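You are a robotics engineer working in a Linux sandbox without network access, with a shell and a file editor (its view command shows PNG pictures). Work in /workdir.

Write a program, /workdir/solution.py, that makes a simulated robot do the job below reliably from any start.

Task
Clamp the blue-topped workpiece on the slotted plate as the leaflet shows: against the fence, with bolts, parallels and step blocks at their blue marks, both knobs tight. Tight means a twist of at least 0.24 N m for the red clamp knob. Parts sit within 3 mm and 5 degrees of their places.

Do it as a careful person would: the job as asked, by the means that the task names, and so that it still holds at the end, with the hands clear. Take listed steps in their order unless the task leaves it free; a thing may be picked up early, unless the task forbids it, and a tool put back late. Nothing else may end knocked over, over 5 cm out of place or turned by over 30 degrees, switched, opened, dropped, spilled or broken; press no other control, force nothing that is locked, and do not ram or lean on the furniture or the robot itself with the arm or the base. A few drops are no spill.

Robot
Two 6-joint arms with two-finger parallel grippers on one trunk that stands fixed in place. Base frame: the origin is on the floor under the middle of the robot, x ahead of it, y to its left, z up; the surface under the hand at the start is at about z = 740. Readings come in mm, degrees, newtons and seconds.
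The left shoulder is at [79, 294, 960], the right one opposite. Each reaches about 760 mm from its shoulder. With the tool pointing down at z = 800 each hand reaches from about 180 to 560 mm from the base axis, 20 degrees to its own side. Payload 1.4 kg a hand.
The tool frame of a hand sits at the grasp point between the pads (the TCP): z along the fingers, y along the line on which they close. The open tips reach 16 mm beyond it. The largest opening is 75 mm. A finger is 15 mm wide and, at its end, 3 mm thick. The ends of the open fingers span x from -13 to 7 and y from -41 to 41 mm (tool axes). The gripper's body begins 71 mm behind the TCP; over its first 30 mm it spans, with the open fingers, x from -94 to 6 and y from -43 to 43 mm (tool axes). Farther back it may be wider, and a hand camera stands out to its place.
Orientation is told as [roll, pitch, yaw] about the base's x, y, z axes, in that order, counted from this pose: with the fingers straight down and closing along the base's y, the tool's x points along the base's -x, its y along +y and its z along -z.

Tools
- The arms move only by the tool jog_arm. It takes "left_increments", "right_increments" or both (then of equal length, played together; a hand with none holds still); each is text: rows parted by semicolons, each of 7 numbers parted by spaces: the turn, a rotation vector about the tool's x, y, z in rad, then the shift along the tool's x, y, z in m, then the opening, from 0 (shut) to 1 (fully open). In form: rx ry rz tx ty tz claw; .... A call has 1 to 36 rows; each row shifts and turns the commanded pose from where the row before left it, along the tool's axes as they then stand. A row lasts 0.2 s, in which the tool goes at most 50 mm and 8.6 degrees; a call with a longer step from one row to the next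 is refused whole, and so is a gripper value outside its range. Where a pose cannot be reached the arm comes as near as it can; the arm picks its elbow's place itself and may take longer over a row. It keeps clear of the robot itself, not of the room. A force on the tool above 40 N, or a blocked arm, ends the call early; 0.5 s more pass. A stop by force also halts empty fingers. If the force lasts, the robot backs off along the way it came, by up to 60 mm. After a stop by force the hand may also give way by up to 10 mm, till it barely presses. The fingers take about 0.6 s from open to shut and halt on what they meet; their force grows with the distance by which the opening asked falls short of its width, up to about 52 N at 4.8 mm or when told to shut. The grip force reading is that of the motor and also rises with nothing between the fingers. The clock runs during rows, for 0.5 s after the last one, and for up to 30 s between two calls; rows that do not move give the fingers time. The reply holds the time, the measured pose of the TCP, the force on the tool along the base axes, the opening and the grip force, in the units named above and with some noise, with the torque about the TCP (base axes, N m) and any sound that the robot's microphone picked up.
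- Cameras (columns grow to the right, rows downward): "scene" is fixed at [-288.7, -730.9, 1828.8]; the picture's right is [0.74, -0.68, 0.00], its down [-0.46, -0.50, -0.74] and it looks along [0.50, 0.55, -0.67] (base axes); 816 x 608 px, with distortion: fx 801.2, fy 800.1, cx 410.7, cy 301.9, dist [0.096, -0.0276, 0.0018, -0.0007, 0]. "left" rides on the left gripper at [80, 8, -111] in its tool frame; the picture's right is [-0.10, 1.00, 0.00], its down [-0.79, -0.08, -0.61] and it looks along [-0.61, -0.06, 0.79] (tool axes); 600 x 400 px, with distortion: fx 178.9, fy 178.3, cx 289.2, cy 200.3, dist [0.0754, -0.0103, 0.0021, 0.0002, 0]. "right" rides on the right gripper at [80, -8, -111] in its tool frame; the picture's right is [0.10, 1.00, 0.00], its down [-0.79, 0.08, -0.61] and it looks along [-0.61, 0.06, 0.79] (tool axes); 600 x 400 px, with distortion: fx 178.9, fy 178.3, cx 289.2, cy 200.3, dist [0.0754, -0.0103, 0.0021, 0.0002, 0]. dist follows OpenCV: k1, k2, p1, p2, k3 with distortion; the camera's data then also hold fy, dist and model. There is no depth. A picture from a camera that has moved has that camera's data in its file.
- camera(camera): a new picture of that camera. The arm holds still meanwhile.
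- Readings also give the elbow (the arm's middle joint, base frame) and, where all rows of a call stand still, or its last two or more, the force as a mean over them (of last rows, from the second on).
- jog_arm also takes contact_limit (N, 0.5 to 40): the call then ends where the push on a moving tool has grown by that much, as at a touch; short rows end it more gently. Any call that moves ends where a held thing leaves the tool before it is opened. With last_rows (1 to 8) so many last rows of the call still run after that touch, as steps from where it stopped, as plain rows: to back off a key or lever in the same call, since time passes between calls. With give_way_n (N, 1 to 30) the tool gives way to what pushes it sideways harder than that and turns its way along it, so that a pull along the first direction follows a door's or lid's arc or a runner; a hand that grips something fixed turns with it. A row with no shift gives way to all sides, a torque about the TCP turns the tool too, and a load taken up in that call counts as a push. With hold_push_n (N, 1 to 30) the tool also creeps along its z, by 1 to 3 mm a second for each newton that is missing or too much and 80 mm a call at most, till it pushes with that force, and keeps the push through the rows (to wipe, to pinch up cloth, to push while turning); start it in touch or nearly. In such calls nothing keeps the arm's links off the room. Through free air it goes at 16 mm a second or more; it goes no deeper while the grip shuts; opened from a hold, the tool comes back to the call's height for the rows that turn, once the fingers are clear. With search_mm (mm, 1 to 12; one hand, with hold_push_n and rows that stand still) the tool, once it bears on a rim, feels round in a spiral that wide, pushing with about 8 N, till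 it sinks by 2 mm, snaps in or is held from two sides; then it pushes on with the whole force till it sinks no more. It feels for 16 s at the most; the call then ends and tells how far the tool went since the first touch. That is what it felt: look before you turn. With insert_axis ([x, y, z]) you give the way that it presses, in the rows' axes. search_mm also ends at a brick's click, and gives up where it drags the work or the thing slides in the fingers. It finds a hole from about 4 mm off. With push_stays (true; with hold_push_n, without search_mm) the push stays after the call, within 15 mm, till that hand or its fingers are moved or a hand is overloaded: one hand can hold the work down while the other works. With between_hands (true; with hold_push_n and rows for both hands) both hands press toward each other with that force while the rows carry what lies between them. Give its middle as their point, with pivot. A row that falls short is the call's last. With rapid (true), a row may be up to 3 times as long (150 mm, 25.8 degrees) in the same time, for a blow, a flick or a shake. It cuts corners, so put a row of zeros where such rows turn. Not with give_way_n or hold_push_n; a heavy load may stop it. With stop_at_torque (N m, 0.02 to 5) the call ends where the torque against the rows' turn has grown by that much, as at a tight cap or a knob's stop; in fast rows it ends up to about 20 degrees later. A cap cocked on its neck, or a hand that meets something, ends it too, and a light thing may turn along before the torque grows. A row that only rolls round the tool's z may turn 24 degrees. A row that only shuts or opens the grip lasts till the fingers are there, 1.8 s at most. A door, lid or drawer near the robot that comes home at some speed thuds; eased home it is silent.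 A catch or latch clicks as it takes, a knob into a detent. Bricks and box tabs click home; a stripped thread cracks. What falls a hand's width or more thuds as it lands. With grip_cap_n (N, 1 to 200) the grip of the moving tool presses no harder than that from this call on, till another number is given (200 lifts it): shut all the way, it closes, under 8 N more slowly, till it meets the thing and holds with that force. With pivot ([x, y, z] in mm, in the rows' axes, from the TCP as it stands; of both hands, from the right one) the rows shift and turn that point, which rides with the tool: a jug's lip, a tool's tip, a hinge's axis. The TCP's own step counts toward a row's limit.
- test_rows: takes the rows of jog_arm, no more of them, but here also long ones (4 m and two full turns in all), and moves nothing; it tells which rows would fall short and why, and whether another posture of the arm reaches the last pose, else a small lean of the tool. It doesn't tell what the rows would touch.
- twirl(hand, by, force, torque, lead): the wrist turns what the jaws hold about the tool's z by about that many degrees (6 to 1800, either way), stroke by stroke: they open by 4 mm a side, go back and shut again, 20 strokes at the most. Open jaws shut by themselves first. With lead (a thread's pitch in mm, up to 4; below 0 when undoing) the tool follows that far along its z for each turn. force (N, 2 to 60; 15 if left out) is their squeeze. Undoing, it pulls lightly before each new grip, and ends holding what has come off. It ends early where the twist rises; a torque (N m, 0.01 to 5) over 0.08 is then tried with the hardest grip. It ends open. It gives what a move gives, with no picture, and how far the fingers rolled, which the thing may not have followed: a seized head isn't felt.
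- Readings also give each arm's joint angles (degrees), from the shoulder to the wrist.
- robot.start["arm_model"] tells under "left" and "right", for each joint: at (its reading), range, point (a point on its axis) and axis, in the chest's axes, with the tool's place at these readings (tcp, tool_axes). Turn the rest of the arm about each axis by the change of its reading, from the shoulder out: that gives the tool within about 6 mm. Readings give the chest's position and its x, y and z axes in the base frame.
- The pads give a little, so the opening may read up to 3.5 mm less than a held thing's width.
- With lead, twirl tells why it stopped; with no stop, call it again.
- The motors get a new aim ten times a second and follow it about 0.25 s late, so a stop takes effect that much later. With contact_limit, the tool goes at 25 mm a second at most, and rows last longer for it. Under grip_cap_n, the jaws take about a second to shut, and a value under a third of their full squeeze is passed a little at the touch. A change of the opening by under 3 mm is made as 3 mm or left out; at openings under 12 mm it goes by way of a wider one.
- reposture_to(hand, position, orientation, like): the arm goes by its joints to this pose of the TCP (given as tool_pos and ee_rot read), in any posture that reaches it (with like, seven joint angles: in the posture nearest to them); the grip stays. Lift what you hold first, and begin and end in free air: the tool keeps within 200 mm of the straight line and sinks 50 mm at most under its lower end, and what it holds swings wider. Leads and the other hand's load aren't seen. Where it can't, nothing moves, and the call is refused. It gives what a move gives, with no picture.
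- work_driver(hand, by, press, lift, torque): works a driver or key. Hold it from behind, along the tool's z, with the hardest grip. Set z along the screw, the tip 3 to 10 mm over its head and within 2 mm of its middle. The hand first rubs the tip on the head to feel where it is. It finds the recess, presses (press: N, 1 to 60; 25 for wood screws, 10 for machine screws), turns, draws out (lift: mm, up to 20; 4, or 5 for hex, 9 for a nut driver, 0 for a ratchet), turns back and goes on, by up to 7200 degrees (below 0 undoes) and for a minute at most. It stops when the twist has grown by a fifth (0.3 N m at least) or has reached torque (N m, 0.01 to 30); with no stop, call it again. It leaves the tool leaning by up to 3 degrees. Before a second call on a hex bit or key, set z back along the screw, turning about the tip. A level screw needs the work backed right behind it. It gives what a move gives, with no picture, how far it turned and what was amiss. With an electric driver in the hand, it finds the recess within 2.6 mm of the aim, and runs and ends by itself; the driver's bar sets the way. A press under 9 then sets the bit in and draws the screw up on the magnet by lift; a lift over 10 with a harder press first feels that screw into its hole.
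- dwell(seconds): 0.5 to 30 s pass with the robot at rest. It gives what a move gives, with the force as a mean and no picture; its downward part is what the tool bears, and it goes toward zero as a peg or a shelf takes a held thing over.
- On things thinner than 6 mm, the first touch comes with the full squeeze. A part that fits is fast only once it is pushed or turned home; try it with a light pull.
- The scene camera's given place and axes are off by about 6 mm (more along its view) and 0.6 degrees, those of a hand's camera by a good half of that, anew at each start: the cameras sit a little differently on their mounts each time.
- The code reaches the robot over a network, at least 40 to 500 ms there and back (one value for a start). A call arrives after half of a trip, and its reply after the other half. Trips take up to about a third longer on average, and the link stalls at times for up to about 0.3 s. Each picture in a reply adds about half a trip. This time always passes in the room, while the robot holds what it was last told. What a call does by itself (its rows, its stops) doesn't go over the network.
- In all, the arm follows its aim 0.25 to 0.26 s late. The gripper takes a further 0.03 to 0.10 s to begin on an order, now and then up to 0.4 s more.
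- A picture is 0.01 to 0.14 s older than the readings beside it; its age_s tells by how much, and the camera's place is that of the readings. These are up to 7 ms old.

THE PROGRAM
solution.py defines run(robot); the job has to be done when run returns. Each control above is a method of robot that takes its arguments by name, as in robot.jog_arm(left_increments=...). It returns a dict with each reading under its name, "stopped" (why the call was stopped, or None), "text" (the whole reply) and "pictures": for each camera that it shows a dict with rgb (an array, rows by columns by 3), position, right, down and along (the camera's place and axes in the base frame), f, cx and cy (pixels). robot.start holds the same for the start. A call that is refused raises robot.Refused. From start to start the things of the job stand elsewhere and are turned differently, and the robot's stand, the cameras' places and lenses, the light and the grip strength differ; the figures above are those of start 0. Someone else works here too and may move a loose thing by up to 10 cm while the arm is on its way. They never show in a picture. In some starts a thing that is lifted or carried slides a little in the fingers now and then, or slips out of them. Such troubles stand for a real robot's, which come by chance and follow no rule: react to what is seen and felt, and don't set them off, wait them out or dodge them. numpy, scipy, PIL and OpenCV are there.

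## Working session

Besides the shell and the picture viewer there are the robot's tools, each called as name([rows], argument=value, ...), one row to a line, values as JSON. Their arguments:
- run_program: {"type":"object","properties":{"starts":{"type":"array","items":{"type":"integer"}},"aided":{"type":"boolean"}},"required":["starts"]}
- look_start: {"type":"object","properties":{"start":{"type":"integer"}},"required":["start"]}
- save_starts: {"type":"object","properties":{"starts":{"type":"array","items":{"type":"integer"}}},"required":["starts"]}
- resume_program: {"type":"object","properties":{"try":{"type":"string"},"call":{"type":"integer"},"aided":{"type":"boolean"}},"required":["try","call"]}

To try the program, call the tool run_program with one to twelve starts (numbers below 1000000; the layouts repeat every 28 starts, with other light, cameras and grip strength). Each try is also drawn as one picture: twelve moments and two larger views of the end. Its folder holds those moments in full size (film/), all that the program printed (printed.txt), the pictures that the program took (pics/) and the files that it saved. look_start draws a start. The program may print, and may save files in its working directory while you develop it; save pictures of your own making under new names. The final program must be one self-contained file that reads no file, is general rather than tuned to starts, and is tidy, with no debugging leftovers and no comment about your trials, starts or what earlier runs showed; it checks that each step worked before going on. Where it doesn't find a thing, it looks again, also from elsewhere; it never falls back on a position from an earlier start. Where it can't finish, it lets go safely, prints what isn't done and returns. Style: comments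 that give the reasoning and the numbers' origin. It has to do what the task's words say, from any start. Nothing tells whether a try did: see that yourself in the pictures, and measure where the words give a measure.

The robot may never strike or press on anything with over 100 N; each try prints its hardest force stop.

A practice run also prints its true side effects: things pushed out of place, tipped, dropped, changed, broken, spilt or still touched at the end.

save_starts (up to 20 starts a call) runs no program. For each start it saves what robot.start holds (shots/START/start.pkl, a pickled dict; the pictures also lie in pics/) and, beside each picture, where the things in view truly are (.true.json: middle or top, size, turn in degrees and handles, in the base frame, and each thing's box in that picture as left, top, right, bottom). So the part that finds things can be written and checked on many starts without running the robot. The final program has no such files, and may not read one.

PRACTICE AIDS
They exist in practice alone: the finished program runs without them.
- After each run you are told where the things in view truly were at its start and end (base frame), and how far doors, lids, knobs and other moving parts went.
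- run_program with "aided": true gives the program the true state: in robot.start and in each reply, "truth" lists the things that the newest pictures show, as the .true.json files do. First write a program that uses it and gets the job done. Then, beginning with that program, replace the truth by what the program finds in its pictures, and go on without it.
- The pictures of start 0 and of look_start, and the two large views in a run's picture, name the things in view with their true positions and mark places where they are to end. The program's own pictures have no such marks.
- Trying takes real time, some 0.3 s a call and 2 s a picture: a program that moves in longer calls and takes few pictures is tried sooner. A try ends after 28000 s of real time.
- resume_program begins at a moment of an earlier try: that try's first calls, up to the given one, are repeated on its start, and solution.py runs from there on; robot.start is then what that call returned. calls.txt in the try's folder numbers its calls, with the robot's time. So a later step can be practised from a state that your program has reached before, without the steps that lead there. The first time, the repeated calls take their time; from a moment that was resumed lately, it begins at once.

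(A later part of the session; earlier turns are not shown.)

run_program(starts=[26,36,38,39,41,42,43,45,50,55,29,33], aided=true)

```text
start 26: the program ran to its end; ended at 2791 s after 1975 calls; force stops 0; side effects: none; picture: runs/035_start26/film.png
truly, at the start (base frame, mm): stop fence middle [537.0, -327.0, 759.0], turned 133.0 degrees; blue-topped workpiece middle [246.0, 261.0, 750.0], turned -112.0 degrees; slot bolt middle [454.0, -224.0, 787.0], turned -91.0 degrees; short parallel middle [218.0, 145.0, 748.0], turned -130.0 degrees; tall step block middle [477.0, 116.0, 762.0], turned -109.0 degrees; strap clamp middle [395.0, 243.0, 745.0], turned -90.0 degrees; thick washer middle [304.0, -221.0, 759.0], turned -91.0 degrees; slot bolt middle [452.0, -292.0, 787.0], turned -91.0 degrees; short parallel middle [315.0, 228.0, 748.0], turned -1.0 degrees; tall step block middle [500.0, 292.0, 762.0], turned -25.0 degrees; strap clamp middle [465.0, 193.0, 745.0], turned -86.0 degrees; thick washer middle [302.0, -289.0, 759.0], turned -91.0 degrees; red clamp knob middle [219.0, -153.0, 750.0], turned -18.0 degrees; red clamp knob middle [197.0, -381.0, 750.0], turned -36.0 degrees; clamping kit board middle [343.0, -255.0, 752.0], turned -91.0 degrees; bearing cap middle [280.0, -405.0, 746.0], turned 0.0 degrees
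truly, at the end (base frame, mm): stop fence middle [382.0, -10.0, 779.0], turned 90.0 degrees; blue-topped workpiece middle [246.0, 261.0, 750.0], turned -112.0 degrees; slot bolt middle [351.0, 33.0, 795.0], turned -90.0 degrees; short parallel middle [218.0, 145.0, 748.0], turned -130.0 degrees; tall step block middle [477.0, 116.0, 762.0], turned -109.0 degrees; strap clamp middle [395.0, 243.0, 745.0], turned -90.0 degrees; thick washer middle [303.0, -221.0, 759.0], turned -91.0 degrees; slot bolt middle [350.0, -53.0, 795.0], turned -91.0 degrees; short parallel middle [315.0, 228.0, 748.0], turned -1.0 degrees; tall step block middle [500.0, 292.0, 762.0], turned -25.0 degrees; strap clamp middle [465.0, 193.0, 745.0], turned -86.0 degrees; thick washer middle [302.0, -288.0, 759.0], turned -91.0 degrees; red clamp knob middle [219.0, -153.0, 750.0], turned -18.0 degrees; red clamp knob middle [197.0, -381.0, 750.0], turned -36.0 degrees; short gib strip middle [223.0, -536.0, 751.0], turned 0.0 degrees; long gib strip middle [273.0, -548.0, 751.0], turned 0.0 degrees
Stopping: a parallel could not be put in its place.
Not done: parallel not placed, parallel not placed, workpiece not placed, step block not placed, step block not placed, strap not placed, strap not placed, washer not placed, washer not placed, knob not placed, knob not placed.

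start 36: the program ran to its end; ended at 2141 s after 1540 calls; force stops 0; side effects: none; picture: runs/035_start36/film.png
truly, at the start (base frame, mm): stop fence middle [511.0, -93.0, 759.0], turned 176.0 degrees; blue-topped workpiece middle [306.0, 373.0, 750.0], turned -167.0 degrees; slot bolt middle [568.0, -176.0, 787.0], turned -97.0 degrees; short parallel middle [349.0, 242.0, 748.0], turned -92.0 degrees; tall step block middle [574.0, 247.0, 762.0], turned -73.0 degrees; strap clamp middle [458.0, 356.0, 745.0], turned -81.0 degrees; thick washer middle [419.0, -159.0, 759.0], turned -97.0 degrees; slot bolt middle [560.0, -244.0, 787.0], turned -97.0 degrees; short parallel middle [372.0, 299.0, 748.0], turned -123.0 degrees; tall step block middle [600.0, 315.0, 762.0], turned -91.0 degrees; strap clamp middle [515.0, 322.0, 745.0], turned -80.0 degrees; thick washer middle [411.0, -227.0, 759.0], turned -97.0 degrees; red clamp knob middle [304.0, -91.0, 750.0], turned 152.0 degrees; red clamp knob middle [311.0, -196.0, 758.0], turned 94.0 degrees; short gib strip middle [323.0, -436.0, 751.0], turned 0.0 degrees; long gib strip middle [373.0, -448.0, 751.0], turned 0.0 degrees
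truly, at the end (base frame, mm): stop fence middle [482.0, 90.0, 779.0], turned -90.0 degrees; blue-topped workpiece middle [450.0, 89.0, 796.0], turned 90.0 degrees; slot bolt middle [450.0, 134.0, 796.0], turned -95.0 degrees; short parallel middle [438.0, 69.0, 778.0], turned -89.0 degrees; tall step block middle [450.0, 12.0, 792.0], turned -91.0 degrees; strap clamp middle [450.0, 144.0, 811.0], turned 91.0 degrees; thick washer middle [450.0, 48.0, 818.0], turned 77.0 degrees; slot bolt middle [450.0, 48.0, 796.0], turned -95.0 degrees; short parallel middle [439.0, 110.0, 778.0], turned -89.0 degrees; tall step block middle [450.0, 167.0, 792.0], turned 90.0 degrees; strap clamp middle [450.0, 36.0, 811.0], turned -89.0 degrees; thick washer middle [450.0, 134.0, 818.0], turned -51.0 degrees; red clamp knob middle [450.0, 49.0, 830.0], turned 55.0 degrees; red clamp knob middle [450.0, 134.0, 830.0], turned -4.0 degrees; short gib strip middle [323.0, -436.0, 751.0], turned 0.0 degrees; long gib strip middle [373.0, -448.0, 751.0], turned 0.0 degrees
The workpiece is clamped.

start 38: the program ran to its end; ended at 2203 s after 1634 calls; force stops 0; side effects: none; picture: runs/035_start38/film.png
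truly, at the start (base frame, mm): stop fence middle [477.0, -211.0, 767.0], turned -24.0 degrees; blue-topped workpiece middle [321.0, 348.0, 750.0], turned -125.0 degrees; slot bolt middle [560.0, -138.0, 787.0], turned -90.0 degrees; short parallel middle [305.0, 251.0, 748.0], turned -58.0 degrees; tall step block middle [579.0, 207.0, 762.0], turned -149.0 degrees; strap clamp middle [498.0, 352.0, 745.0], turned -82.0 degrees; thick washer middle [410.0, -138.0, 759.0], turned -90.0 degrees; slot bolt middle [560.0, -206.0, 787.0], turned -90.0 degrees; short parallel middle [411.0, 372.0, 748.0], turned 105.0 degrees; tall step block middle [593.0, 329.0, 762.0], turned 180.0 degrees; strap clamp middle [543.0, 343.0, 745.0], turned -90.0 degrees; thick washer middle [410.0, -206.0, 759.0], turned -90.0 degrees; red clamp knob middle [307.0, -10.0, 750.0], turned 123.0 degrees; red clamp knob middle [307.0, -279.0, 750.0], turned -137.0 degrees; clamping kit board middle [450.0, -172.0, 752.0], turned -90.0 degrees; bearing cap middle [380.0, -305.0, 746.0], turned 0.0 degrees
truly, at the end (base frame, mm): stop fence middle [482.0, 90.0, 779.0], turned 90.0 degrees; blue-topped workpiece middle [449.0, 89.0, 796.0], turned 90.0 degrees; slot bolt middle [450.0, 134.0, 796.0], turned -95.0 degrees; short parallel middle [439.0, 70.0, 778.0], turned 90.0 degrees; tall step block middle [450.0, 12.0, 792.0], turned -90.0 degrees; strap clamp middle [450.0, 35.0, 811.0], turned -89.0 degrees; thick washer middle [450.0, 48.0, 818.0], turned -62.0 degrees; slot bolt middle [450.0, 48.0, 796.0], turned -95.0 degrees; short parallel middle [438.0, 110.0, 778.0], turned 90.0 degrees; tall step block middle [450.0, 168.0, 792.0], turned 90.0 degrees; strap clamp middle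 [450.0, 144.0, 811.0], turned 90.0 degrees; thick washer middle [450.0, 133.0, 818.0], turned -57.0 degrees; red clamp knob middle [450.0, 48.0, 830.0], turned -171.0 degrees; red clamp knob middle [450.0, 134.0, 830.0], turned -120.0 degrees; short gib strip middle [323.0, -436.0, 751.0], turned 0.0 degrees; long gib strip middle [373.0, -448.0, 751.0], turned 0.0 degrees
The workpiece is clamped.

start 39: the program ran to its end; ended at 2598 s after 1661 calls; force stops 0; side effects: none; picture: runs/035_start39/film.png
truly, at the start (base frame, mm): stop fence middle [446.0, -131.0, 759.0], turned -47.0 degrees; blue-topped workpiece middle [282.0, 286.0, 750.0], turned -65.0 degrees; slot bolt middle [524.0, -220.0, 787.0], turned -93.0 degrees; short parallel middle [364.0, 286.0, 748.0], turned 145.0 degrees; tall step block middle [536.0, 201.0, 762.0], turned 56.0 degrees; strap clamp middle [444.0, 323.0, 745.0], turned -81.0 degrees; thick washer middle [374.0, -212.0, 759.0], turned -93.0 degrees; slot bolt middle [521.0, -288.0, 787.0], turned -93.0 degrees; short parallel middle [371.0, 363.0, 748.0], turned -109.0 degrees; tall step block middle [614.0, 314.0, 762.0], turned -35.0 degrees; strap clamp middle [504.0, 307.0, 745.0], turned -79.0 degrees; thick washer middle [371.0, -280.0, 759.0], turned -93.0 degrees; red clamp knob middle [301.0, -144.0, 750.0], turned 164.0 degrees; red clamp knob middle [237.0, -243.0, 750.0], turned -69.0 degrees; clamping kit board middle [412.0, -248.0, 752.0], turned -93.0 degrees; bearing cap middle [330.0, -355.0, 746.0], turned 0.0 degrees
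truly, at the end (base frame, mm): stop fence middle [432.0, 40.0, 779.0], turned 90.0 degrees; blue-topped workpiece middle [399.0, 40.0, 796.0], turned -90.0 degrees; slot bolt middle [400.0, 84.0, 796.0], turned -95.0 degrees; short parallel middle [388.0, 20.0, 778.0], turned 90.0 degrees; tall step block middle [400.0, -38.0, 792.0], turned -90.0 degrees; strap clamp middle [400.0, 93.0, 811.0], turned 89.0 degrees; thick washer middle [400.0, -3.0, 818.0], turned 117.0 degrees; slot bolt middle [400.0, -2.0, 796.0], turned -95.0 degrees; short parallel middle [388.0, 60.0, 778.0], turned -90.0 degrees; tall step block middle [400.0, 118.0, 792.0], turned 90.0 degrees; strap clamp middle [400.0, -15.0, 811.0], turned -90.0 degrees; thick washer middle [400.0, 84.0, 818.0], turned 59.0 degrees; red clamp knob middle [400.0, -2.0, 830.0], turned -61.0 degrees; red clamp knob middle [400.0, 83.0, 830.0], turned 92.0 degrees; short gib strip middle [273.0, -486.0, 751.0], turned 0.0 degrees; long gib strip middle [323.0, -498.0, 751.0], turned 0.0 degrees
The workpiece is clamped.

start 41: the program ran to its end; ended at 3317 s after 1883 calls; force stops 0; side effects: none; picture: runs/035_start41/film.png
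truly, at the start (base frame, mm): stop fence middle [462.0, -245.0, 767.0], turned -6.0 degrees; blue-topped workpiece middle [265.0, 211.0, 750.0], turned -73.0 degrees; slot bolt middle [532.0, -243.0, 787.0], turned -85.0 degrees; short parallel middle [382.0, 161.0, 748.0], turned -40.0 degrees; tall step block middle [531.0, -21.0, 762.0], turned -160.0 degrees; strap clamp middle [449.0, 145.0, 745.0], turned 93.0 degrees; thick washer middle [383.0, -257.0, 759.0], turned -85.0 degrees; slot bolt middle [538.0, -311.0, 787.0], turned -85.0 degrees; short parallel middle [354.0, 230.0, 748.0], turned -64.0 degrees; tall step block middle [545.0, 240.0, 762.0], turned -87.0 degrees; strap clamp middle [604.0, 216.0, 745.0], turned -73.0 degrees; thick washer middle [389.0, -324.0, 759.0], turned -85.0 degrees; red clamp knob middle [230.0, -239.0, 750.0], turned -121.0 degrees; red clamp knob middle [269.0, -401.0, 750.0], turned 75.0 degrees; clamping kit board middle [426.0, -287.0, 752.0], turned -85.0 degrees; bearing cap middle [330.0, -455.0, 746.0], turned 0.0 degrees
truly, at the end (base frame, mm): stop fence middle [432.0, -60.0, 779.0], turned -91.0 degrees; blue-topped workpiece middle [400.0, -60.0, 796.0], turned -91.0 degrees; slot bolt middle [400.0, -16.0, 796.0], turned -95.0 degrees; short parallel middle [388.0, -80.0, 778.0], turned -90.0 degrees; tall step block middle [401.0, -138.0, 792.0], turned -89.0 degrees; strap clamp middle [400.0, -114.0, 811.0], turned -90.0 degrees; thick washer middle [399.0, -103.0, 818.0], turned 63.0 degrees; slot bolt middle [400.0, -104.0, 796.0], turned -95.0 degrees; short parallel middle [389.0, -40.0, 778.0], turned -89.0 degrees; tall step block middle [401.0, 17.0, 792.0], turned 91.0 degrees; strap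 clamp middle [400.0, -7.0, 811.0], turned 89.0 degrees; thick washer middle [400.0, -16.0, 818.0], turned -69.0 degrees; red clamp knob middle [400.0, -104.0, 830.0], turned 11.0 degrees; red clamp knob middle [400.0, -16.0, 830.0], turned -92.0 degrees; bearing cap middle [330.0, -455.0, 746.0], turned 0.0 degrees; short gib strip middle [273.0, -586.0, 751.0], turned 0.0 degrees
Not done: bolt 3.2 mm off.

start 42: the program ran to its end; ended at 2910 s after 1790 calls; force stops 0; side effects: none; picture: runs/035_start42/film.png
truly, at the start (base frame, mm): stop fence middle [537.0, -374.0, 759.0], turned 145.0 degrees; blue-topped workpiece middle [281.0, 230.0, 750.0], turned 146.0 degrees; slot bolt middle [537.0, -229.0, 787.0], turned -92.0 degrees; short parallel middle [259.0, 150.0, 748.0], turned -122.0 degrees; tall step block middle [523.0, 108.0, 762.0], turned -3.0 degrees; strap clamp middle [424.0, 207.0, 745.0], turned 150.0 degrees; thick washer middle [388.0, -224.0, 759.0], turned -92.0 degrees; slot bolt middle [535.0, -297.0, 787.0], turned -92.0 degrees; short parallel middle [389.0, 289.0, 748.0], turned -20.0 degrees; tall step block middle [538.0, 184.0, 762.0], turned -86.0 degrees; strap clamp middle [498.0, 271.0, 745.0], turned -86.0 degrees; thick washer middle [385.0, -292.0, 759.0], turned -92.0 degrees; red clamp knob middle [249.0, -127.0, 750.0], turned 122.0 degrees; red clamp knob middle [313.0, -290.0, 758.0], turned -92.0 degrees; short gib strip middle [273.0, -536.0, 751.0], turned 0.0 degrees; long gib strip middle [323.0, -548.0, 751.0], turned 0.0 degrees
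truly, at the end (base frame, mm): stop fence middle [432.0, -10.0, 779.0], turned 90.0 degrees; blue-topped workpiece middle [400.0, -11.0, 796.0], turned 90.0 degrees; slot bolt middle [400.0, 34.0, 796.0], turned -95.0 degrees; short parallel middle [387.0, -31.0, 778.0], turned 89.0 degrees; tall step block middle [401.0, -88.0, 792.0], turned -90.0 degrees; strap clamp middle [400.0, -65.0, 811.0], turned -91.0 degrees; thick washer middle [400.0, -53.0, 818.0], turned -51.0 degrees; slot bolt middle [400.0, -52.0, 796.0], turned -95.0 degrees; short parallel middle [388.0, 10.0, 778.0], turned -90.0 degrees; tall step block middle [400.0, 69.0, 792.0], turned 89.0 degrees; strap clamp middle [400.0, 43.0, 811.0], turned 91.0 degrees; thick washer middle [400.0, 34.0, 818.0], turned 124.0 degrees; red clamp knob middle [400.0, -52.0, 830.0], turned -124.0 degrees; red clamp knob middle [400.0, 34.0, 830.0], turned 12.0 degrees; short gib strip middle [273.0, -536.0, 751.0], turned 0.0 degrees; long gib strip middle [323.0, -548.0, 751.0], turned 0.0 degrees
The workpiece is clamped.

start 43: the program ran to its end; ended at 2619 s after 1676 calls; force stops 0; side effects: none; picture: runs/035_start43/film.png
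truly, at the start (base frame, mm): stop fence middle [555.0, -148.0, 759.0], turned 51.0 degrees; blue-topped workpiece middle [310.0, 210.0, 750.0], turned -164.0 degrees; slot bolt middle [586.0, -273.0, 787.0], turned -88.0 degrees; short parallel middle [411.0, 190.0, 748.0], turned 73.0 degrees; tall step block middle [568.0, 106.0, 762.0], turned 168.0 degrees; strap clamp middle [499.0, 239.0, 745.0], turned -92.0 degrees; slot bolt middle [588.0, -341.0, 787.0], turned -88.0 degrees; short parallel middle [356.0, 327.0, 748.0], turned 172.0 degrees; tall step block middle [673.0, 249.0, 762.0], turned 71.0 degrees; strap clamp middle [595.0, 260.0, 745.0], turned -86.0 degrees; thick washer middle [438.0, -347.0, 759.0], turned -88.0 degrees; red clamp knob middle [312.0, -188.0, 750.0], turned 176.0 degrees; red clamp knob middle [354.0, -318.0, 758.0], turned -36.0 degrees; short gib strip middle [323.0, -536.0, 751.0], turned 0.0 degrees; long gib strip middle [373.0, -548.0, 751.0], turned 0.0 degrees; bearing cap middle [380.0, -405.0, 746.0], turned 0.0 degrees
truly, at the end (base frame, mm): stop fence middle [482.0, -10.0, 779.0], turned 89.0 degrees; blue-topped workpiece middle [450.0, -11.0, 796.0], turned 90.0 degrees; slot bolt middle [450.0, 33.0, 796.0], turned -95.0 degrees; short parallel middle [438.0, -30.0, 778.0], turned 90.0 degrees; tall step block middle [449.0, -88.0, 792.0], turned -89.0 degrees; strap clamp middle [450.0, -65.0, 811.0], turned -89.0 degrees; thick washer middle [449.0, -52.0, 818.0], turned 111.0 degrees; slot bolt middle [450.0, -53.0, 796.0], turned -95.0 degrees; short parallel middle [439.0, 10.0, 778.0], turned 90.0 degrees; tall step block middle [450.0, 68.0, 792.0], turned 90.0 degrees; strap clamp middle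 [451.0, 43.0, 811.0], turned 90.0 degrees; thick washer middle [450.0, 33.0, 818.0], turned 150.0 degrees; red clamp knob middle [450.0, -52.0, 830.0], turned -84.0 degrees; red clamp knob middle [450.0, 33.0, 830.0], turned -83.0 degrees; short gib strip middle [323.0, -536.0, 751.0], turned 0.0 degrees; long gib strip middle [373.0, -548.0, 751.0], turned 0.0 degrees
The workpiece is clamped.

start 45: the program ran to its end; ended at 2114 s after 1431 calls; force stops 0; side effects: none; picture: runs/035_start45/film.png
truly, at the start (base frame, mm): stop fence middle [547.0, -182.0, 759.0], turned 86.0 degrees; blue-topped workpiece middle [306.0, 124.0, 750.0], turned 10.0 degrees; slot bolt middle [584.0, -266.0, 787.0], turned -95.0 degrees; short parallel middle [451.0, 229.0, 748.0], turned -148.0 degrees; tall step block middle [586.0, 177.0, 762.0], turned 176.0 degrees; strap clamp middle [349.0, 231.0, 745.0], turned 126.0 degrees; thick washer middle [434.0, -253.0, 759.0], turned -95.0 degrees; slot bolt middle [578.0, -334.0, 787.0], turned -95.0 degrees; short parallel middle [467.0, 318.0, 748.0], turned 15.0 degrees; tall step block middle [671.0, 250.0, 762.0], turned -150.0 degrees; strap clamp middle [557.0, 104.0, 745.0], turned -87.0 degrees; thick washer middle [428.0, -321.0, 759.0], turned -95.0 degrees; red clamp knob middle [280.0, -128.0, 750.0], turned -82.0 degrees; red clamp knob middle [346.0, -339.0, 758.0], turned 70.0 degrees; short gib strip middle [323.0, -536.0, 751.0], turned 0.0 degrees; long gib strip middle [373.0, -548.0, 751.0], turned 0.0 degrees
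truly, at the end (base frame, mm): stop fence middle [482.0, -10.0, 779.0], turned 90.0 degrees; blue-topped workpiece middle [450.0, -12.0, 796.0], turned -90.0 degrees; slot bolt middle [450.0, 34.0, 796.0], turned -95.0 degrees; short parallel middle [437.0, -30.0, 778.0], turned -90.0 degrees; tall step block middle [450.0, -89.0, 792.0], turned -90.0 degrees; strap clamp middle [450.0, 44.0, 811.0], turned 90.0 degrees; thick washer middle [449.0, -52.0, 818.0], turned 109.0 degrees; slot bolt middle [450.0, -51.0, 796.0], turned -95.0 degrees; short parallel middle [438.0, 10.0, 778.0], turned 90.0 degrees; tall step block middle [449.0, 68.0, 792.0], turned 90.0 degrees; strap clamp middle [450.0, -63.0, 811.0], turned -89.0 degrees; thick washer middle [450.0, 33.0, 818.0], turned 168.0 degrees; red clamp knob middle [450.0, -51.0, 830.0], turned 99.0 degrees; red clamp knob middle [450.0, 34.0, 830.0], turned -161.0 degrees; short gib strip middle [323.0, -536.0, 751.0], turned 0.0 degrees; long gib strip middle [373.0, -548.0, 751.0], turned 0.0 degrees
The workpiece is clamped.

start 50: the program ran to its end; ended at 2519 s after 1524 calls; force stops 0; side effects: none; picture: runs/035_start50/film.png
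truly, at the start (base frame, mm): stop fence middle [442.0, -229.0, 759.0], turned -25.0 degrees; blue-topped workpiece middle [266.0, 228.0, 750.0], turned -148.0 degrees; slot bolt middle [513.0, -325.0, 787.0], turned -90.0 degrees; short parallel middle [314.0, 121.0, 748.0], turned 180.0 degrees; tall step block middle [518.0, 65.0, 762.0], turned -18.0 degrees; strap clamp middle [445.0, 178.0, 745.0], turned -81.0 degrees; thick washer middle [363.0, -325.0, 759.0], turned -90.0 degrees; slot bolt middle [513.0, -393.0, 787.0], turned -90.0 degrees; short parallel middle [356.0, 184.0, 748.0], turned 158.0 degrees; tall step block middle [631.0, 214.0, 762.0], turned -48.0 degrees; strap clamp middle [510.0, 173.0, 745.0], turned 81.0 degrees; thick washer middle [363.0, -393.0, 759.0], turned -90.0 degrees; red clamp knob middle [263.0, -99.0, 750.0], turned -11.0 degrees; red clamp knob middle [315.0, -259.0, 750.0], turned 41.0 degrees; clamping kit board middle [403.0, -359.0, 752.0], turned -90.0 degrees; bearing cap middle [330.0, -455.0, 746.0], turned 0.0 degrees
truly, at the end (base frame, mm): stop fence middle [432.0, -60.0, 779.0], turned 90.0 degrees; blue-topped workpiece middle [400.0, -59.0, 796.0], turned 90.0 degrees; slot bolt middle [400.0, -16.0, 796.0], turned -95.0 degrees; short parallel middle [389.0, -80.0, 778.0], turned -89.0 degrees; tall step block middle [401.0, -139.0, 792.0], turned -90.0 degrees; strap clamp middle [400.0, -114.0, 811.0], turned -91.0 degrees; thick washer middle [399.0, -103.0, 818.0], turned -15.0 degrees; slot bolt middle [400.0, -103.0, 796.0], turned -95.0 degrees; short parallel middle [387.0, -40.0, 778.0], turned 91.0 degrees; tall step block middle [399.0, 18.0, 792.0], turned 90.0 degrees; strap clamp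 middle [400.0, -5.0, 811.0], turned 88.0 degrees; thick washer middle [400.0, -16.0, 818.0], turned 85.0 degrees; red clamp knob middle [400.0, -103.0, 830.0], turned -66.0 degrees; red clamp knob middle [400.0, -16.0, 830.0], turned 42.0 degrees; bearing cap middle [330.0, -455.0, 746.0], turned 0.0 degrees; short gib strip middle [273.0, -586.0, 751.0], turned 0.0 degrees
The workpiece is clamped.

start 55: the program ran to its end; ended at 2093 s after 1533 calls; force stops 0; side effects: none; picture: runs/035_start55/film.png
truly, at the start (base frame, mm): stop fence middle [485.0, -267.0, 759.0], turned 89.0 degrees; blue-topped workpiece middle [265.0, 219.0, 750.0], turned 149.0 degrees; slot bolt middle [517.0, -349.0, 787.0], turned -84.0 degrees; short parallel middle [316.0, 111.0, 748.0], turned -7.0 degrees; tall step block middle [526.0, -20.0, 762.0], turned -39.0 degrees; strap clamp middle [432.0, 116.0, 745.0], turned 70.0 degrees; thick washer middle [368.0, -365.0, 759.0], turned -84.0 degrees; slot bolt middle [524.0, -417.0, 787.0], turned -84.0 degrees; short parallel middle [474.0, 193.0, 748.0], turned 82.0 degrees; tall step block middle [553.0, 227.0, 762.0], turned 91.0 degrees; strap clamp middle [494.0, 113.0, 745.0], turned -105.0 degrees; thick washer middle [375.0, -433.0, 759.0], turned -84.0 degrees; red clamp knob middle [268.0, -260.0, 750.0], turned -146.0 degrees; red clamp knob middle [238.0, -389.0, 750.0], turned -51.0 degrees; clamping kit board middle [411.0, -395.0, 752.0], turned -84.0 degrees; bearing cap middle [330.0, -505.0, 746.0], turned 0.0 degrees
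truly, at the end (base frame, mm): stop fence middle [432.0, -110.0, 779.0], turned 90.0 degrees; blue-topped workpiece middle [400.0, -110.0, 796.0], turned -90.0 degrees; slot bolt middle [400.0, -68.0, 796.0], turned -95.0 degrees; short parallel middle [389.0, -130.0, 778.0], turned -89.0 degrees; tall step block middle [399.0, -189.0, 792.0], turned -89.0 degrees; strap clamp middle [400.0, -164.0, 811.0], turned -90.0 degrees; thick washer middle [400.0, -153.0, 818.0], turned 85.0 degrees; slot bolt middle [400.0, -153.0, 796.0], turned -95.0 degrees; short parallel middle [388.0, -91.0, 778.0], turned 90.0 degrees; tall step block middle [400.0, -33.0, 792.0], turned 89.0 degrees; strap clamp middle [400.0, -56.0, 811.0], turned 90.0 degrees; thick washer middle [400.0, -67.0, 818.0], turned 94.0 degrees; red clamp knob middle [400.0, -153.0, 830.0], turned 13.0 degrees; red clamp knob middle [400.0, -68.0, 830.0], turned 6.0 degrees; red sealing washer middle [230.0, 565.0, 758.0], turned 0.0 degrees; knurled bowl nut middle [285.0, 565.0, 755.0], turned 0.0 degrees
The workpiece is clamped.

start 29: the program ran to its end; ended at 2692 s after 1674 calls; force stops 0; side effects: none; picture: runs/035_start29/film.png
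truly, at the start (base frame, mm): stop fence middle [597.0, -270.0, 759.0], turned 64.0 degrees; blue-topped workpiece middle [292.0, 365.0, 750.0], turned -88.0 degrees; slot bolt middle [586.0, -125.0, 787.0], turned -91.0 degrees; short parallel middle [381.0, 279.0, 748.0], turned -87.0 degrees; tall step block middle [669.0, 318.0, 762.0], turned -158.0 degrees; strap clamp middle [586.0, 256.0, 745.0], turned -54.0 degrees; thick washer middle [436.0, -122.0, 759.0], turned -91.0 degrees; slot bolt middle [585.0, -193.0, 787.0], turned -91.0 degrees; short parallel middle [401.0, 373.0, 748.0], turned -160.0 degrees; tall step block middle [672.0, 385.0, 762.0], turned 18.0 degrees; strap clamp middle [606.0, 343.0, 745.0], turned -91.0 degrees; thick washer middle [435.0, -190.0, 759.0], turned -91.0 degrees; red clamp knob middle [291.0, -142.0, 750.0], turned -163.0 degrees; red clamp knob middle [296.0, -272.0, 750.0], turned 35.0 degrees; clamping kit board middle [476.0, -157.0, 752.0], turned -91.0 degrees; bearing cap middle [380.0, -305.0, 746.0], turned 0.0 degrees
truly, at the end (base frame, mm): stop fence middle [482.0, 90.0, 779.0], turned 90.0 degrees; blue-topped workpiece middle [450.0, 90.0, 796.0], turned 91.0 degrees; slot bolt middle [450.0, 134.0, 796.0], turned -95.0 degrees; short parallel middle [437.0, 70.0, 778.0], turned -90.0 degrees; tall step block middle [451.0, 11.0, 792.0], turned -90.0 degrees; strap clamp middle [450.0, 33.0, 811.0], turned -90.0 degrees; thick washer middle [450.0, 47.0, 818.0], turned -94.0 degrees; slot bolt middle [450.0, 48.0, 796.0], turned -95.0 degrees; short parallel middle [439.0, 110.0, 778.0], turned -89.0 degrees; tall step block middle [451.0, 168.0, 792.0], turned 90.0 degrees; strap clamp middle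 [450.0, 144.0, 811.0], turned 90.0 degrees; thick washer middle [450.0, 133.0, 818.0], turned -13.0 degrees; red clamp knob middle [450.0, 48.0, 830.0], turned 97.0 degrees; red clamp knob middle [450.0, 133.0, 830.0], turned -131.0 degrees; short gib strip middle [323.0, -436.0, 751.0], turned 0.0 degrees; long gib strip middle [373.0, -448.0, 751.0], turned 0.0 degrees
The workpiece is clamped.

start 33: the program ran to its end; ended at 47 s after 30 calls; force stops 0; side effects: none; picture: runs/035_start33/film.png
truly, at the start (base frame, mm): stop fence middle [550.0, -355.0, 759.0], turned 161.0 degrees; blue-topped workpiece middle [354.0, 234.0, 750.0], turned 146.0 degrees; slot bolt middle [610.0, -238.0, 787.0], turned -90.0 degrees; short parallel middle [383.0, 123.0, 748.0], turned -63.0 degrees; tall step block middle [607.0, 135.0, 762.0], turned -7.0 degrees; strap clamp middle [537.0, 219.0, 745.0], turned -118.0 degrees; thick washer middle [460.0, -238.0, 759.0], turned -90.0 degrees; slot bolt middle [610.0, -306.0, 787.0], turned -90.0 degrees; short parallel middle [463.0, 219.0, 748.0], turned -20.0 degrees; tall step block middle [662.0, 191.0, 762.0], turned 60.0 degrees; strap clamp middle [602.0, 268.0, 745.0], turned -80.0 degrees; thick washer middle [460.0, -306.0, 759.0], turned -90.0 degrees; red clamp knob middle [358.0, -146.0, 750.0], turned -98.0 degrees; red clamp knob middle [378.0, -267.0, 758.0], turned 37.0 degrees; float bowl middle [260.0, 665.0, 766.0], turned 0.0 degrees; red sealing washer middle [330.0, 665.0, 758.0], turned 0.0 degrees
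truly, at the end (base frame, mm): stop fence middle [550.0, -355.0, 759.0], turned 161.0 degrees; blue-topped workpiece middle [354.0, 234.0, 750.0], turned 146.0 degrees; slot bolt middle [610.0, -238.0, 787.0], turned -90.0 degrees; short parallel middle [383.0, 123.0, 748.0], turned -63.0 degrees; tall step block middle [607.0, 135.0, 762.0], turned -7.0 degrees; strap clamp middle [537.0, 219.0, 745.0], turned -118.0 degrees; thick washer middle [460.0, -238.0, 759.0], turned -90.0 degrees; slot bolt middle [610.0, -306.0, 787.0], turned -90.0 degrees; short parallel middle [463.0, 219.0, 748.0], turned -20.0 degrees; tall step block middle [662.0, 191.0, 762.0], turned 60.0 degrees; strap clamp middle [602.0, 268.0, 745.0], turned -80.0 degrees; thick washer middle [460.0, -306.0, 759.0], turned -90.0 degrees; red clamp knob middle [358.0, -146.0, 750.0], turned -98.0 degrees; red clamp knob middle [378.0, -267.0, 758.0], turned 37.0 degrees; short gib strip middle [373.0, -536.0, 751.0], turned 0.0 degrees; bearing cap middle [430.0, -405.0, 746.0], turned 0.0 degrees
Stopping: the left arm was stopped (out of reach).
Not done: bolt not placed, bolt not placed, fence not placed, parallel not placed, parallel not placed, workpiece not placed, step block not placed, step block not placed, strap not placed, strap not placed, washer not placed, washer not placed, knob not placed, knob not placed.
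```

```bash
cd /workdir && for s in 26 33 36 38 39 41 42 43 45 50 55 29; do echo "== $s"; grep -E "^PRINT|^Traceback" runs/035_start$s/dbg.txt | cut -c7-110 | sed 's/Mishap: //' | tr '\n' ';'; echo; done; tail -8 runs/035_start33/dbg.txt | cut -c1-400
```

```text
== 26
a parallel was not found. t=527;a parallel was not found. t=779;a parallel was not found. t=1030;a parallel was not found. t=1278;a parallel was not found. t=1529;a parallel was not found. t=1779;a parallel was not found. t=2030;a parallel was not found. t=2283;a parallel was not found. t=2534;a parallel was not found. t=2783;Stopping: a parallel could not be put in its place. t=2783;Not done: parallel not placed, parallel not placed, workpiece not placed, step block not placed, step bl;
== 33
Stopping: the left arm was stopped (out of reach). t=37;Not done: bolt not placed, bolt not placed, fence not placed, parallel not placed, parallel not placed, ;
== 36
a step block does not sit in the fingers as it should. t=706;The workpiece is clamped. t=2141;
== 38
a parallel is 2.5 mm off its place. t=555;a parallel is 2.1 mm off its place. t=682;The workpiece is clamped. t=2203;
== 39
a step block is 1.6 mm off its place. t=821;a strap met something before it was down. t=1182;The workpiece is clamped. t=2598;
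== 41
a step block is 1.5 mm off its place. t=926;a strap would not go in. t=1533;a strap would not go in. t=1746;Not done: bolt 3.2 mm off. t=3317;
== 42
a bolt met something before it was down. t=398;a step block does not sit in the fingers as it should. t=954;a step block does not sit in the fingers as it should. t=1054;a step block met something before it was down. t=1154;a strap is 2.4 mm off its place. t=1640;The workpiece is clamped. t=2910;
== 43
the fingers missed a step block. t=898;a step block is 2.0 mm off its place. t=975;The workpiece is clamped. t=2619;
== 45
a workpiece is not where it was expected. t=497;The workpiece is clamped. t=2114;
== 50
The workpiece is clamped. t=2519;
== 55
a parallel is 2.1 mm off its place. t=433;The workpiece is clamped. t=2093;
== 29
a bolt would not enter the slot. t=262;a bolt sticks in the slot. t=360;a strap is 1.8 mm off its place. t=1253;The workpiece is clamped. t=2692;
    snap 4 l t=14 plate n=937 s=0.91 [ 1.1  0.8 -0.1 -0.   0.  -0. ]
    snap 5 l t=18 plate n=874 s=0.92 [ 0.6 -0.8  0.5 -0.   0.1  0.1]
    snap 6 l t=21 plate n=774 s=0.87 [-0.4 -0.9 -0.4 -0.   0.1 -0.1]
    snap 7 l t=26 plate n=877 s=0.91 [ 0.6  0.9 -0.9  0.1 -0.   0.1]
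    snap 8 l t=30 plate n=919 s=0.90 [ 0.  -0.2  0.8 -0.   0.   0.1]
  !! MISHAP the left arm was stopped (out of reach) [ 61.76  29.71 105.79  52.9   95.61 -57.6 ]
PRINT Stopping: the left arm was stopped (out of reach). t=37
PRINT Not done: bolt not placed, bolt not placed, fence not placed, parallel not placed, parallel not placed, workpiece not placed, step block not placed, step block not placed, strap not placed, strap not placed, washer not placed, washer not placed, knob not placed, knob not placed. t=46
```

```bash
cd /workdir && awk '/STEP parallel -1/{f=1} f' runs/035_start26/dbg.txt | grep -vE "^     (load|grip|settle)|   wind" | cut -c1-200 | head -40; grep -m10 sightings runs/035_start26/dbg.txt | cut -c1-200 | grep parallel
```

```text
STEP parallel -1
    snap 65 l t=352 plate n=508 s=0.78 [-0.5 -0.4  0.1 -0.  -0.  -0.1]
    snap 66 l t=356 plate n=463 s=0.91 [-0.5 -1.2  0.1  0.  -0.1 -0.2]
   sightings parallel [65, 66] 0.10+0.03 [-162.   97.  -22.] | 0.03+0.07 [-132.  155.  -22.]
  inspect parallel None  cpu 47
    snap 67 l t=359 plate n=846 s=0.93 [ 1.  -0.  -0.2  0.  -0.2  0.1]
    snap 68 l t=363 plate n=357 s=0.92 [-0.2  0.6 -0.4  0.1  0.  -0. ]
    snap 69 l t=368 plate n=666 s=0.88 [-0.1 -0.3  0.7 -0.1 -0.  -0.1]
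   sightings parallel [67, 68, 69] 0.76+0.56 [-132.  155.  -22.] | 0.22+0.14 [-188.    5.  -23.] | 0.00+0.33 [-203.   -4.  -22.] | 0.28+0.49 [-221.    1.  -24.]
    snap 70 l t=374 plate n=521 s=0.79 [-0.  -0.1  0.2 -0.  -0.1 -0. ]
    snap 71 l t=378 plate n=466 s=0.91 [-0.2 -1.3  0.2 -0.  -0.1 -0.2]
   sightings parallel [70, 71] 0.12+0.11 [-133.  155.  -21.] | 0.10+0.02 [-164.   96.  -25.]
  inspect parallel None  cpu 50
    snap 72 l t=382 plate n=844 s=0.90 [ 0.  -0.7 -0.1 -0.1  0.  -0. ]
    snap 73 l t=387 plate n=758 s=0.84 [-0.1  1.2 -0.3  0.1  0.   0.1]
    snap 74 l t=391 plate n=788 s=0.91 [-0.7  0.1  0.1  0.   0.1 -0.1]
   sightings parallel [72, 73, 74] 0.78+0.54 [-132.  155.  -22.] | 0.32+0.29 [-213.  163.  -31.] | 0.25+0.10 [-208.  290.  -26.] | 0.24+0.06 [-208.  261.  -22.]
    snap 75 l t=397 plate n=522 s=0.78 [ 0.3 -0.4  0.7 -0.1 -0.2 -0. ]
    snap 76 l t=402 plate n=469 s=0.91 [-0.2 -0.2 -0.3  0.  -0.  -0.1]
   sightings parallel [75, 76] 0.10+0.10 [-133.  155.  -21.] | 0.09+0.03 [-167.   95.  -25.]
  inspect parallel None  cpu 54
    snap 77 l t=405 plate n=761 s=0.93 [-0.7  0.2 -0.3 -0.   0.1  0.1]
    snap 78 l t=408 plate n=551 s=0.93 [-1.1  0.5 -0.2  0.   0.2 -0. ]
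    snap 79 l t=412 plate n=0 s=0.00 UNLOCKED
    snap 80 l t=415 plate n=0 s=0.00 UNLOCKED
    snap 81 l t=419 plate n=373 s=0.86 [ 1.5 -0.8  0.9 -0.1 -0.2  0.1]
    snap 82 r t=428 plate n=541 s=0.91 [-1.7 -0.6 -0.3 -0.1  0.3 -0. ]
    snap 83 r t=431 plate n=686 s=0.82 [-0.7 -0.9 -1.  -0.1  0.   0.1]
    snap 84 r t=435 plate n=161 s=0.96 [-1.1 -0.9 -0.7 -0.1  0.1  0.1]
    snap 85 r t=438 plate n=90 s=0.93 UNLOCKED
    snap 86 r t=441 plate n=227 s=0.93 [ 1.1 -0.4  1.  -0.  -0.1 -0.1]
   sightings parallel [84, 85, 86] 0.83+0.59 [-132.  155.  -22.] | 0.47+0.38 [ 101. -488.  -20.] | 0.26+0.46 [ 184. -161.  -21.] | 0.38+0.32 [187. 128. -23.]
    snap 87 l t=453 plate n=517 s=0.79 [-0.1 -0.1  0.1 -0.  -0.  -0. ]
    snap 88 l t=458 plate n=466 s=0.91 [-0.1 -0.5  0.2  0.  -0.1 -0.2]
   sightings parallel [87, 88] 0.05+0.09 [-134.  154.  -21.] | 0.05+0.03 [-169.  101.  -21.]
  inspect parallel None  cpu 59
    snap 89 l t=462 plate n=633 s=0.93 [-1.   0.5 -0.8  0.1  0.2  0.1]
    snap 90 l t=465 plate n=71 s=0.93 UNLOCKED
    snap 91 l t=468 plate n=62 s=1.00 UNLOCKED
    snap 92 l t=471 plate n=0 s=0.00 UNLOCKED
   sightings parallel [24, 25, 26] 0.84+0.58 [-34. 237. -22.] | 0.63+0.48 [-132.  155.  -22.] | 0.27+0.70 [ 113. -474.  -24.] | 0.24+0.30 [ 120. -457.  -22.]
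```

```bash
cd /workdir && ls && wc -l src/*
```

```text
build.py
cal1.py
cal2.py
cal3.py
dbg.txt
dev.py
drift.py
drift2.py
ds.py
ed.py
exp
fin.py
fing1.py
geo.py
holds.py
kin.py
lib0.py
mis.sh
mont.py
pics
plot.py
ql.py
rect.py
resume.py
runs
shots
sl.sh
solution.py
src
start0
sv.py
t_alias.py
t_asg.py
t_asg2.py
t_bolt.py
t_close.py
t_crowd.py
t_find.py
t_fing.py
t_fing2.py
t_fric.py
t_insp.py
t_knob.py
t_load.py
t_one.py
t_org.py
t_plan.py
t_rev.py
t_slide.py
tab.py
td.py
tmp
tv.py
vis0.py
   124 src/10_geometry.py
   126 src/20_solids.py
    93 src/30_models.py
   272 src/35_parts.py
   167 src/40_vision.py
   256 src/45_finder.py
   328 src/50_arm.py
   121 src/60_bench.py
   198 src/70_rig.py
   152 src/75_scout.py
   179 src/80_planner.py
   297 src/85_handler.py
   102 src/87_winder.py
   234 src/90_job.py
  2649 total
```

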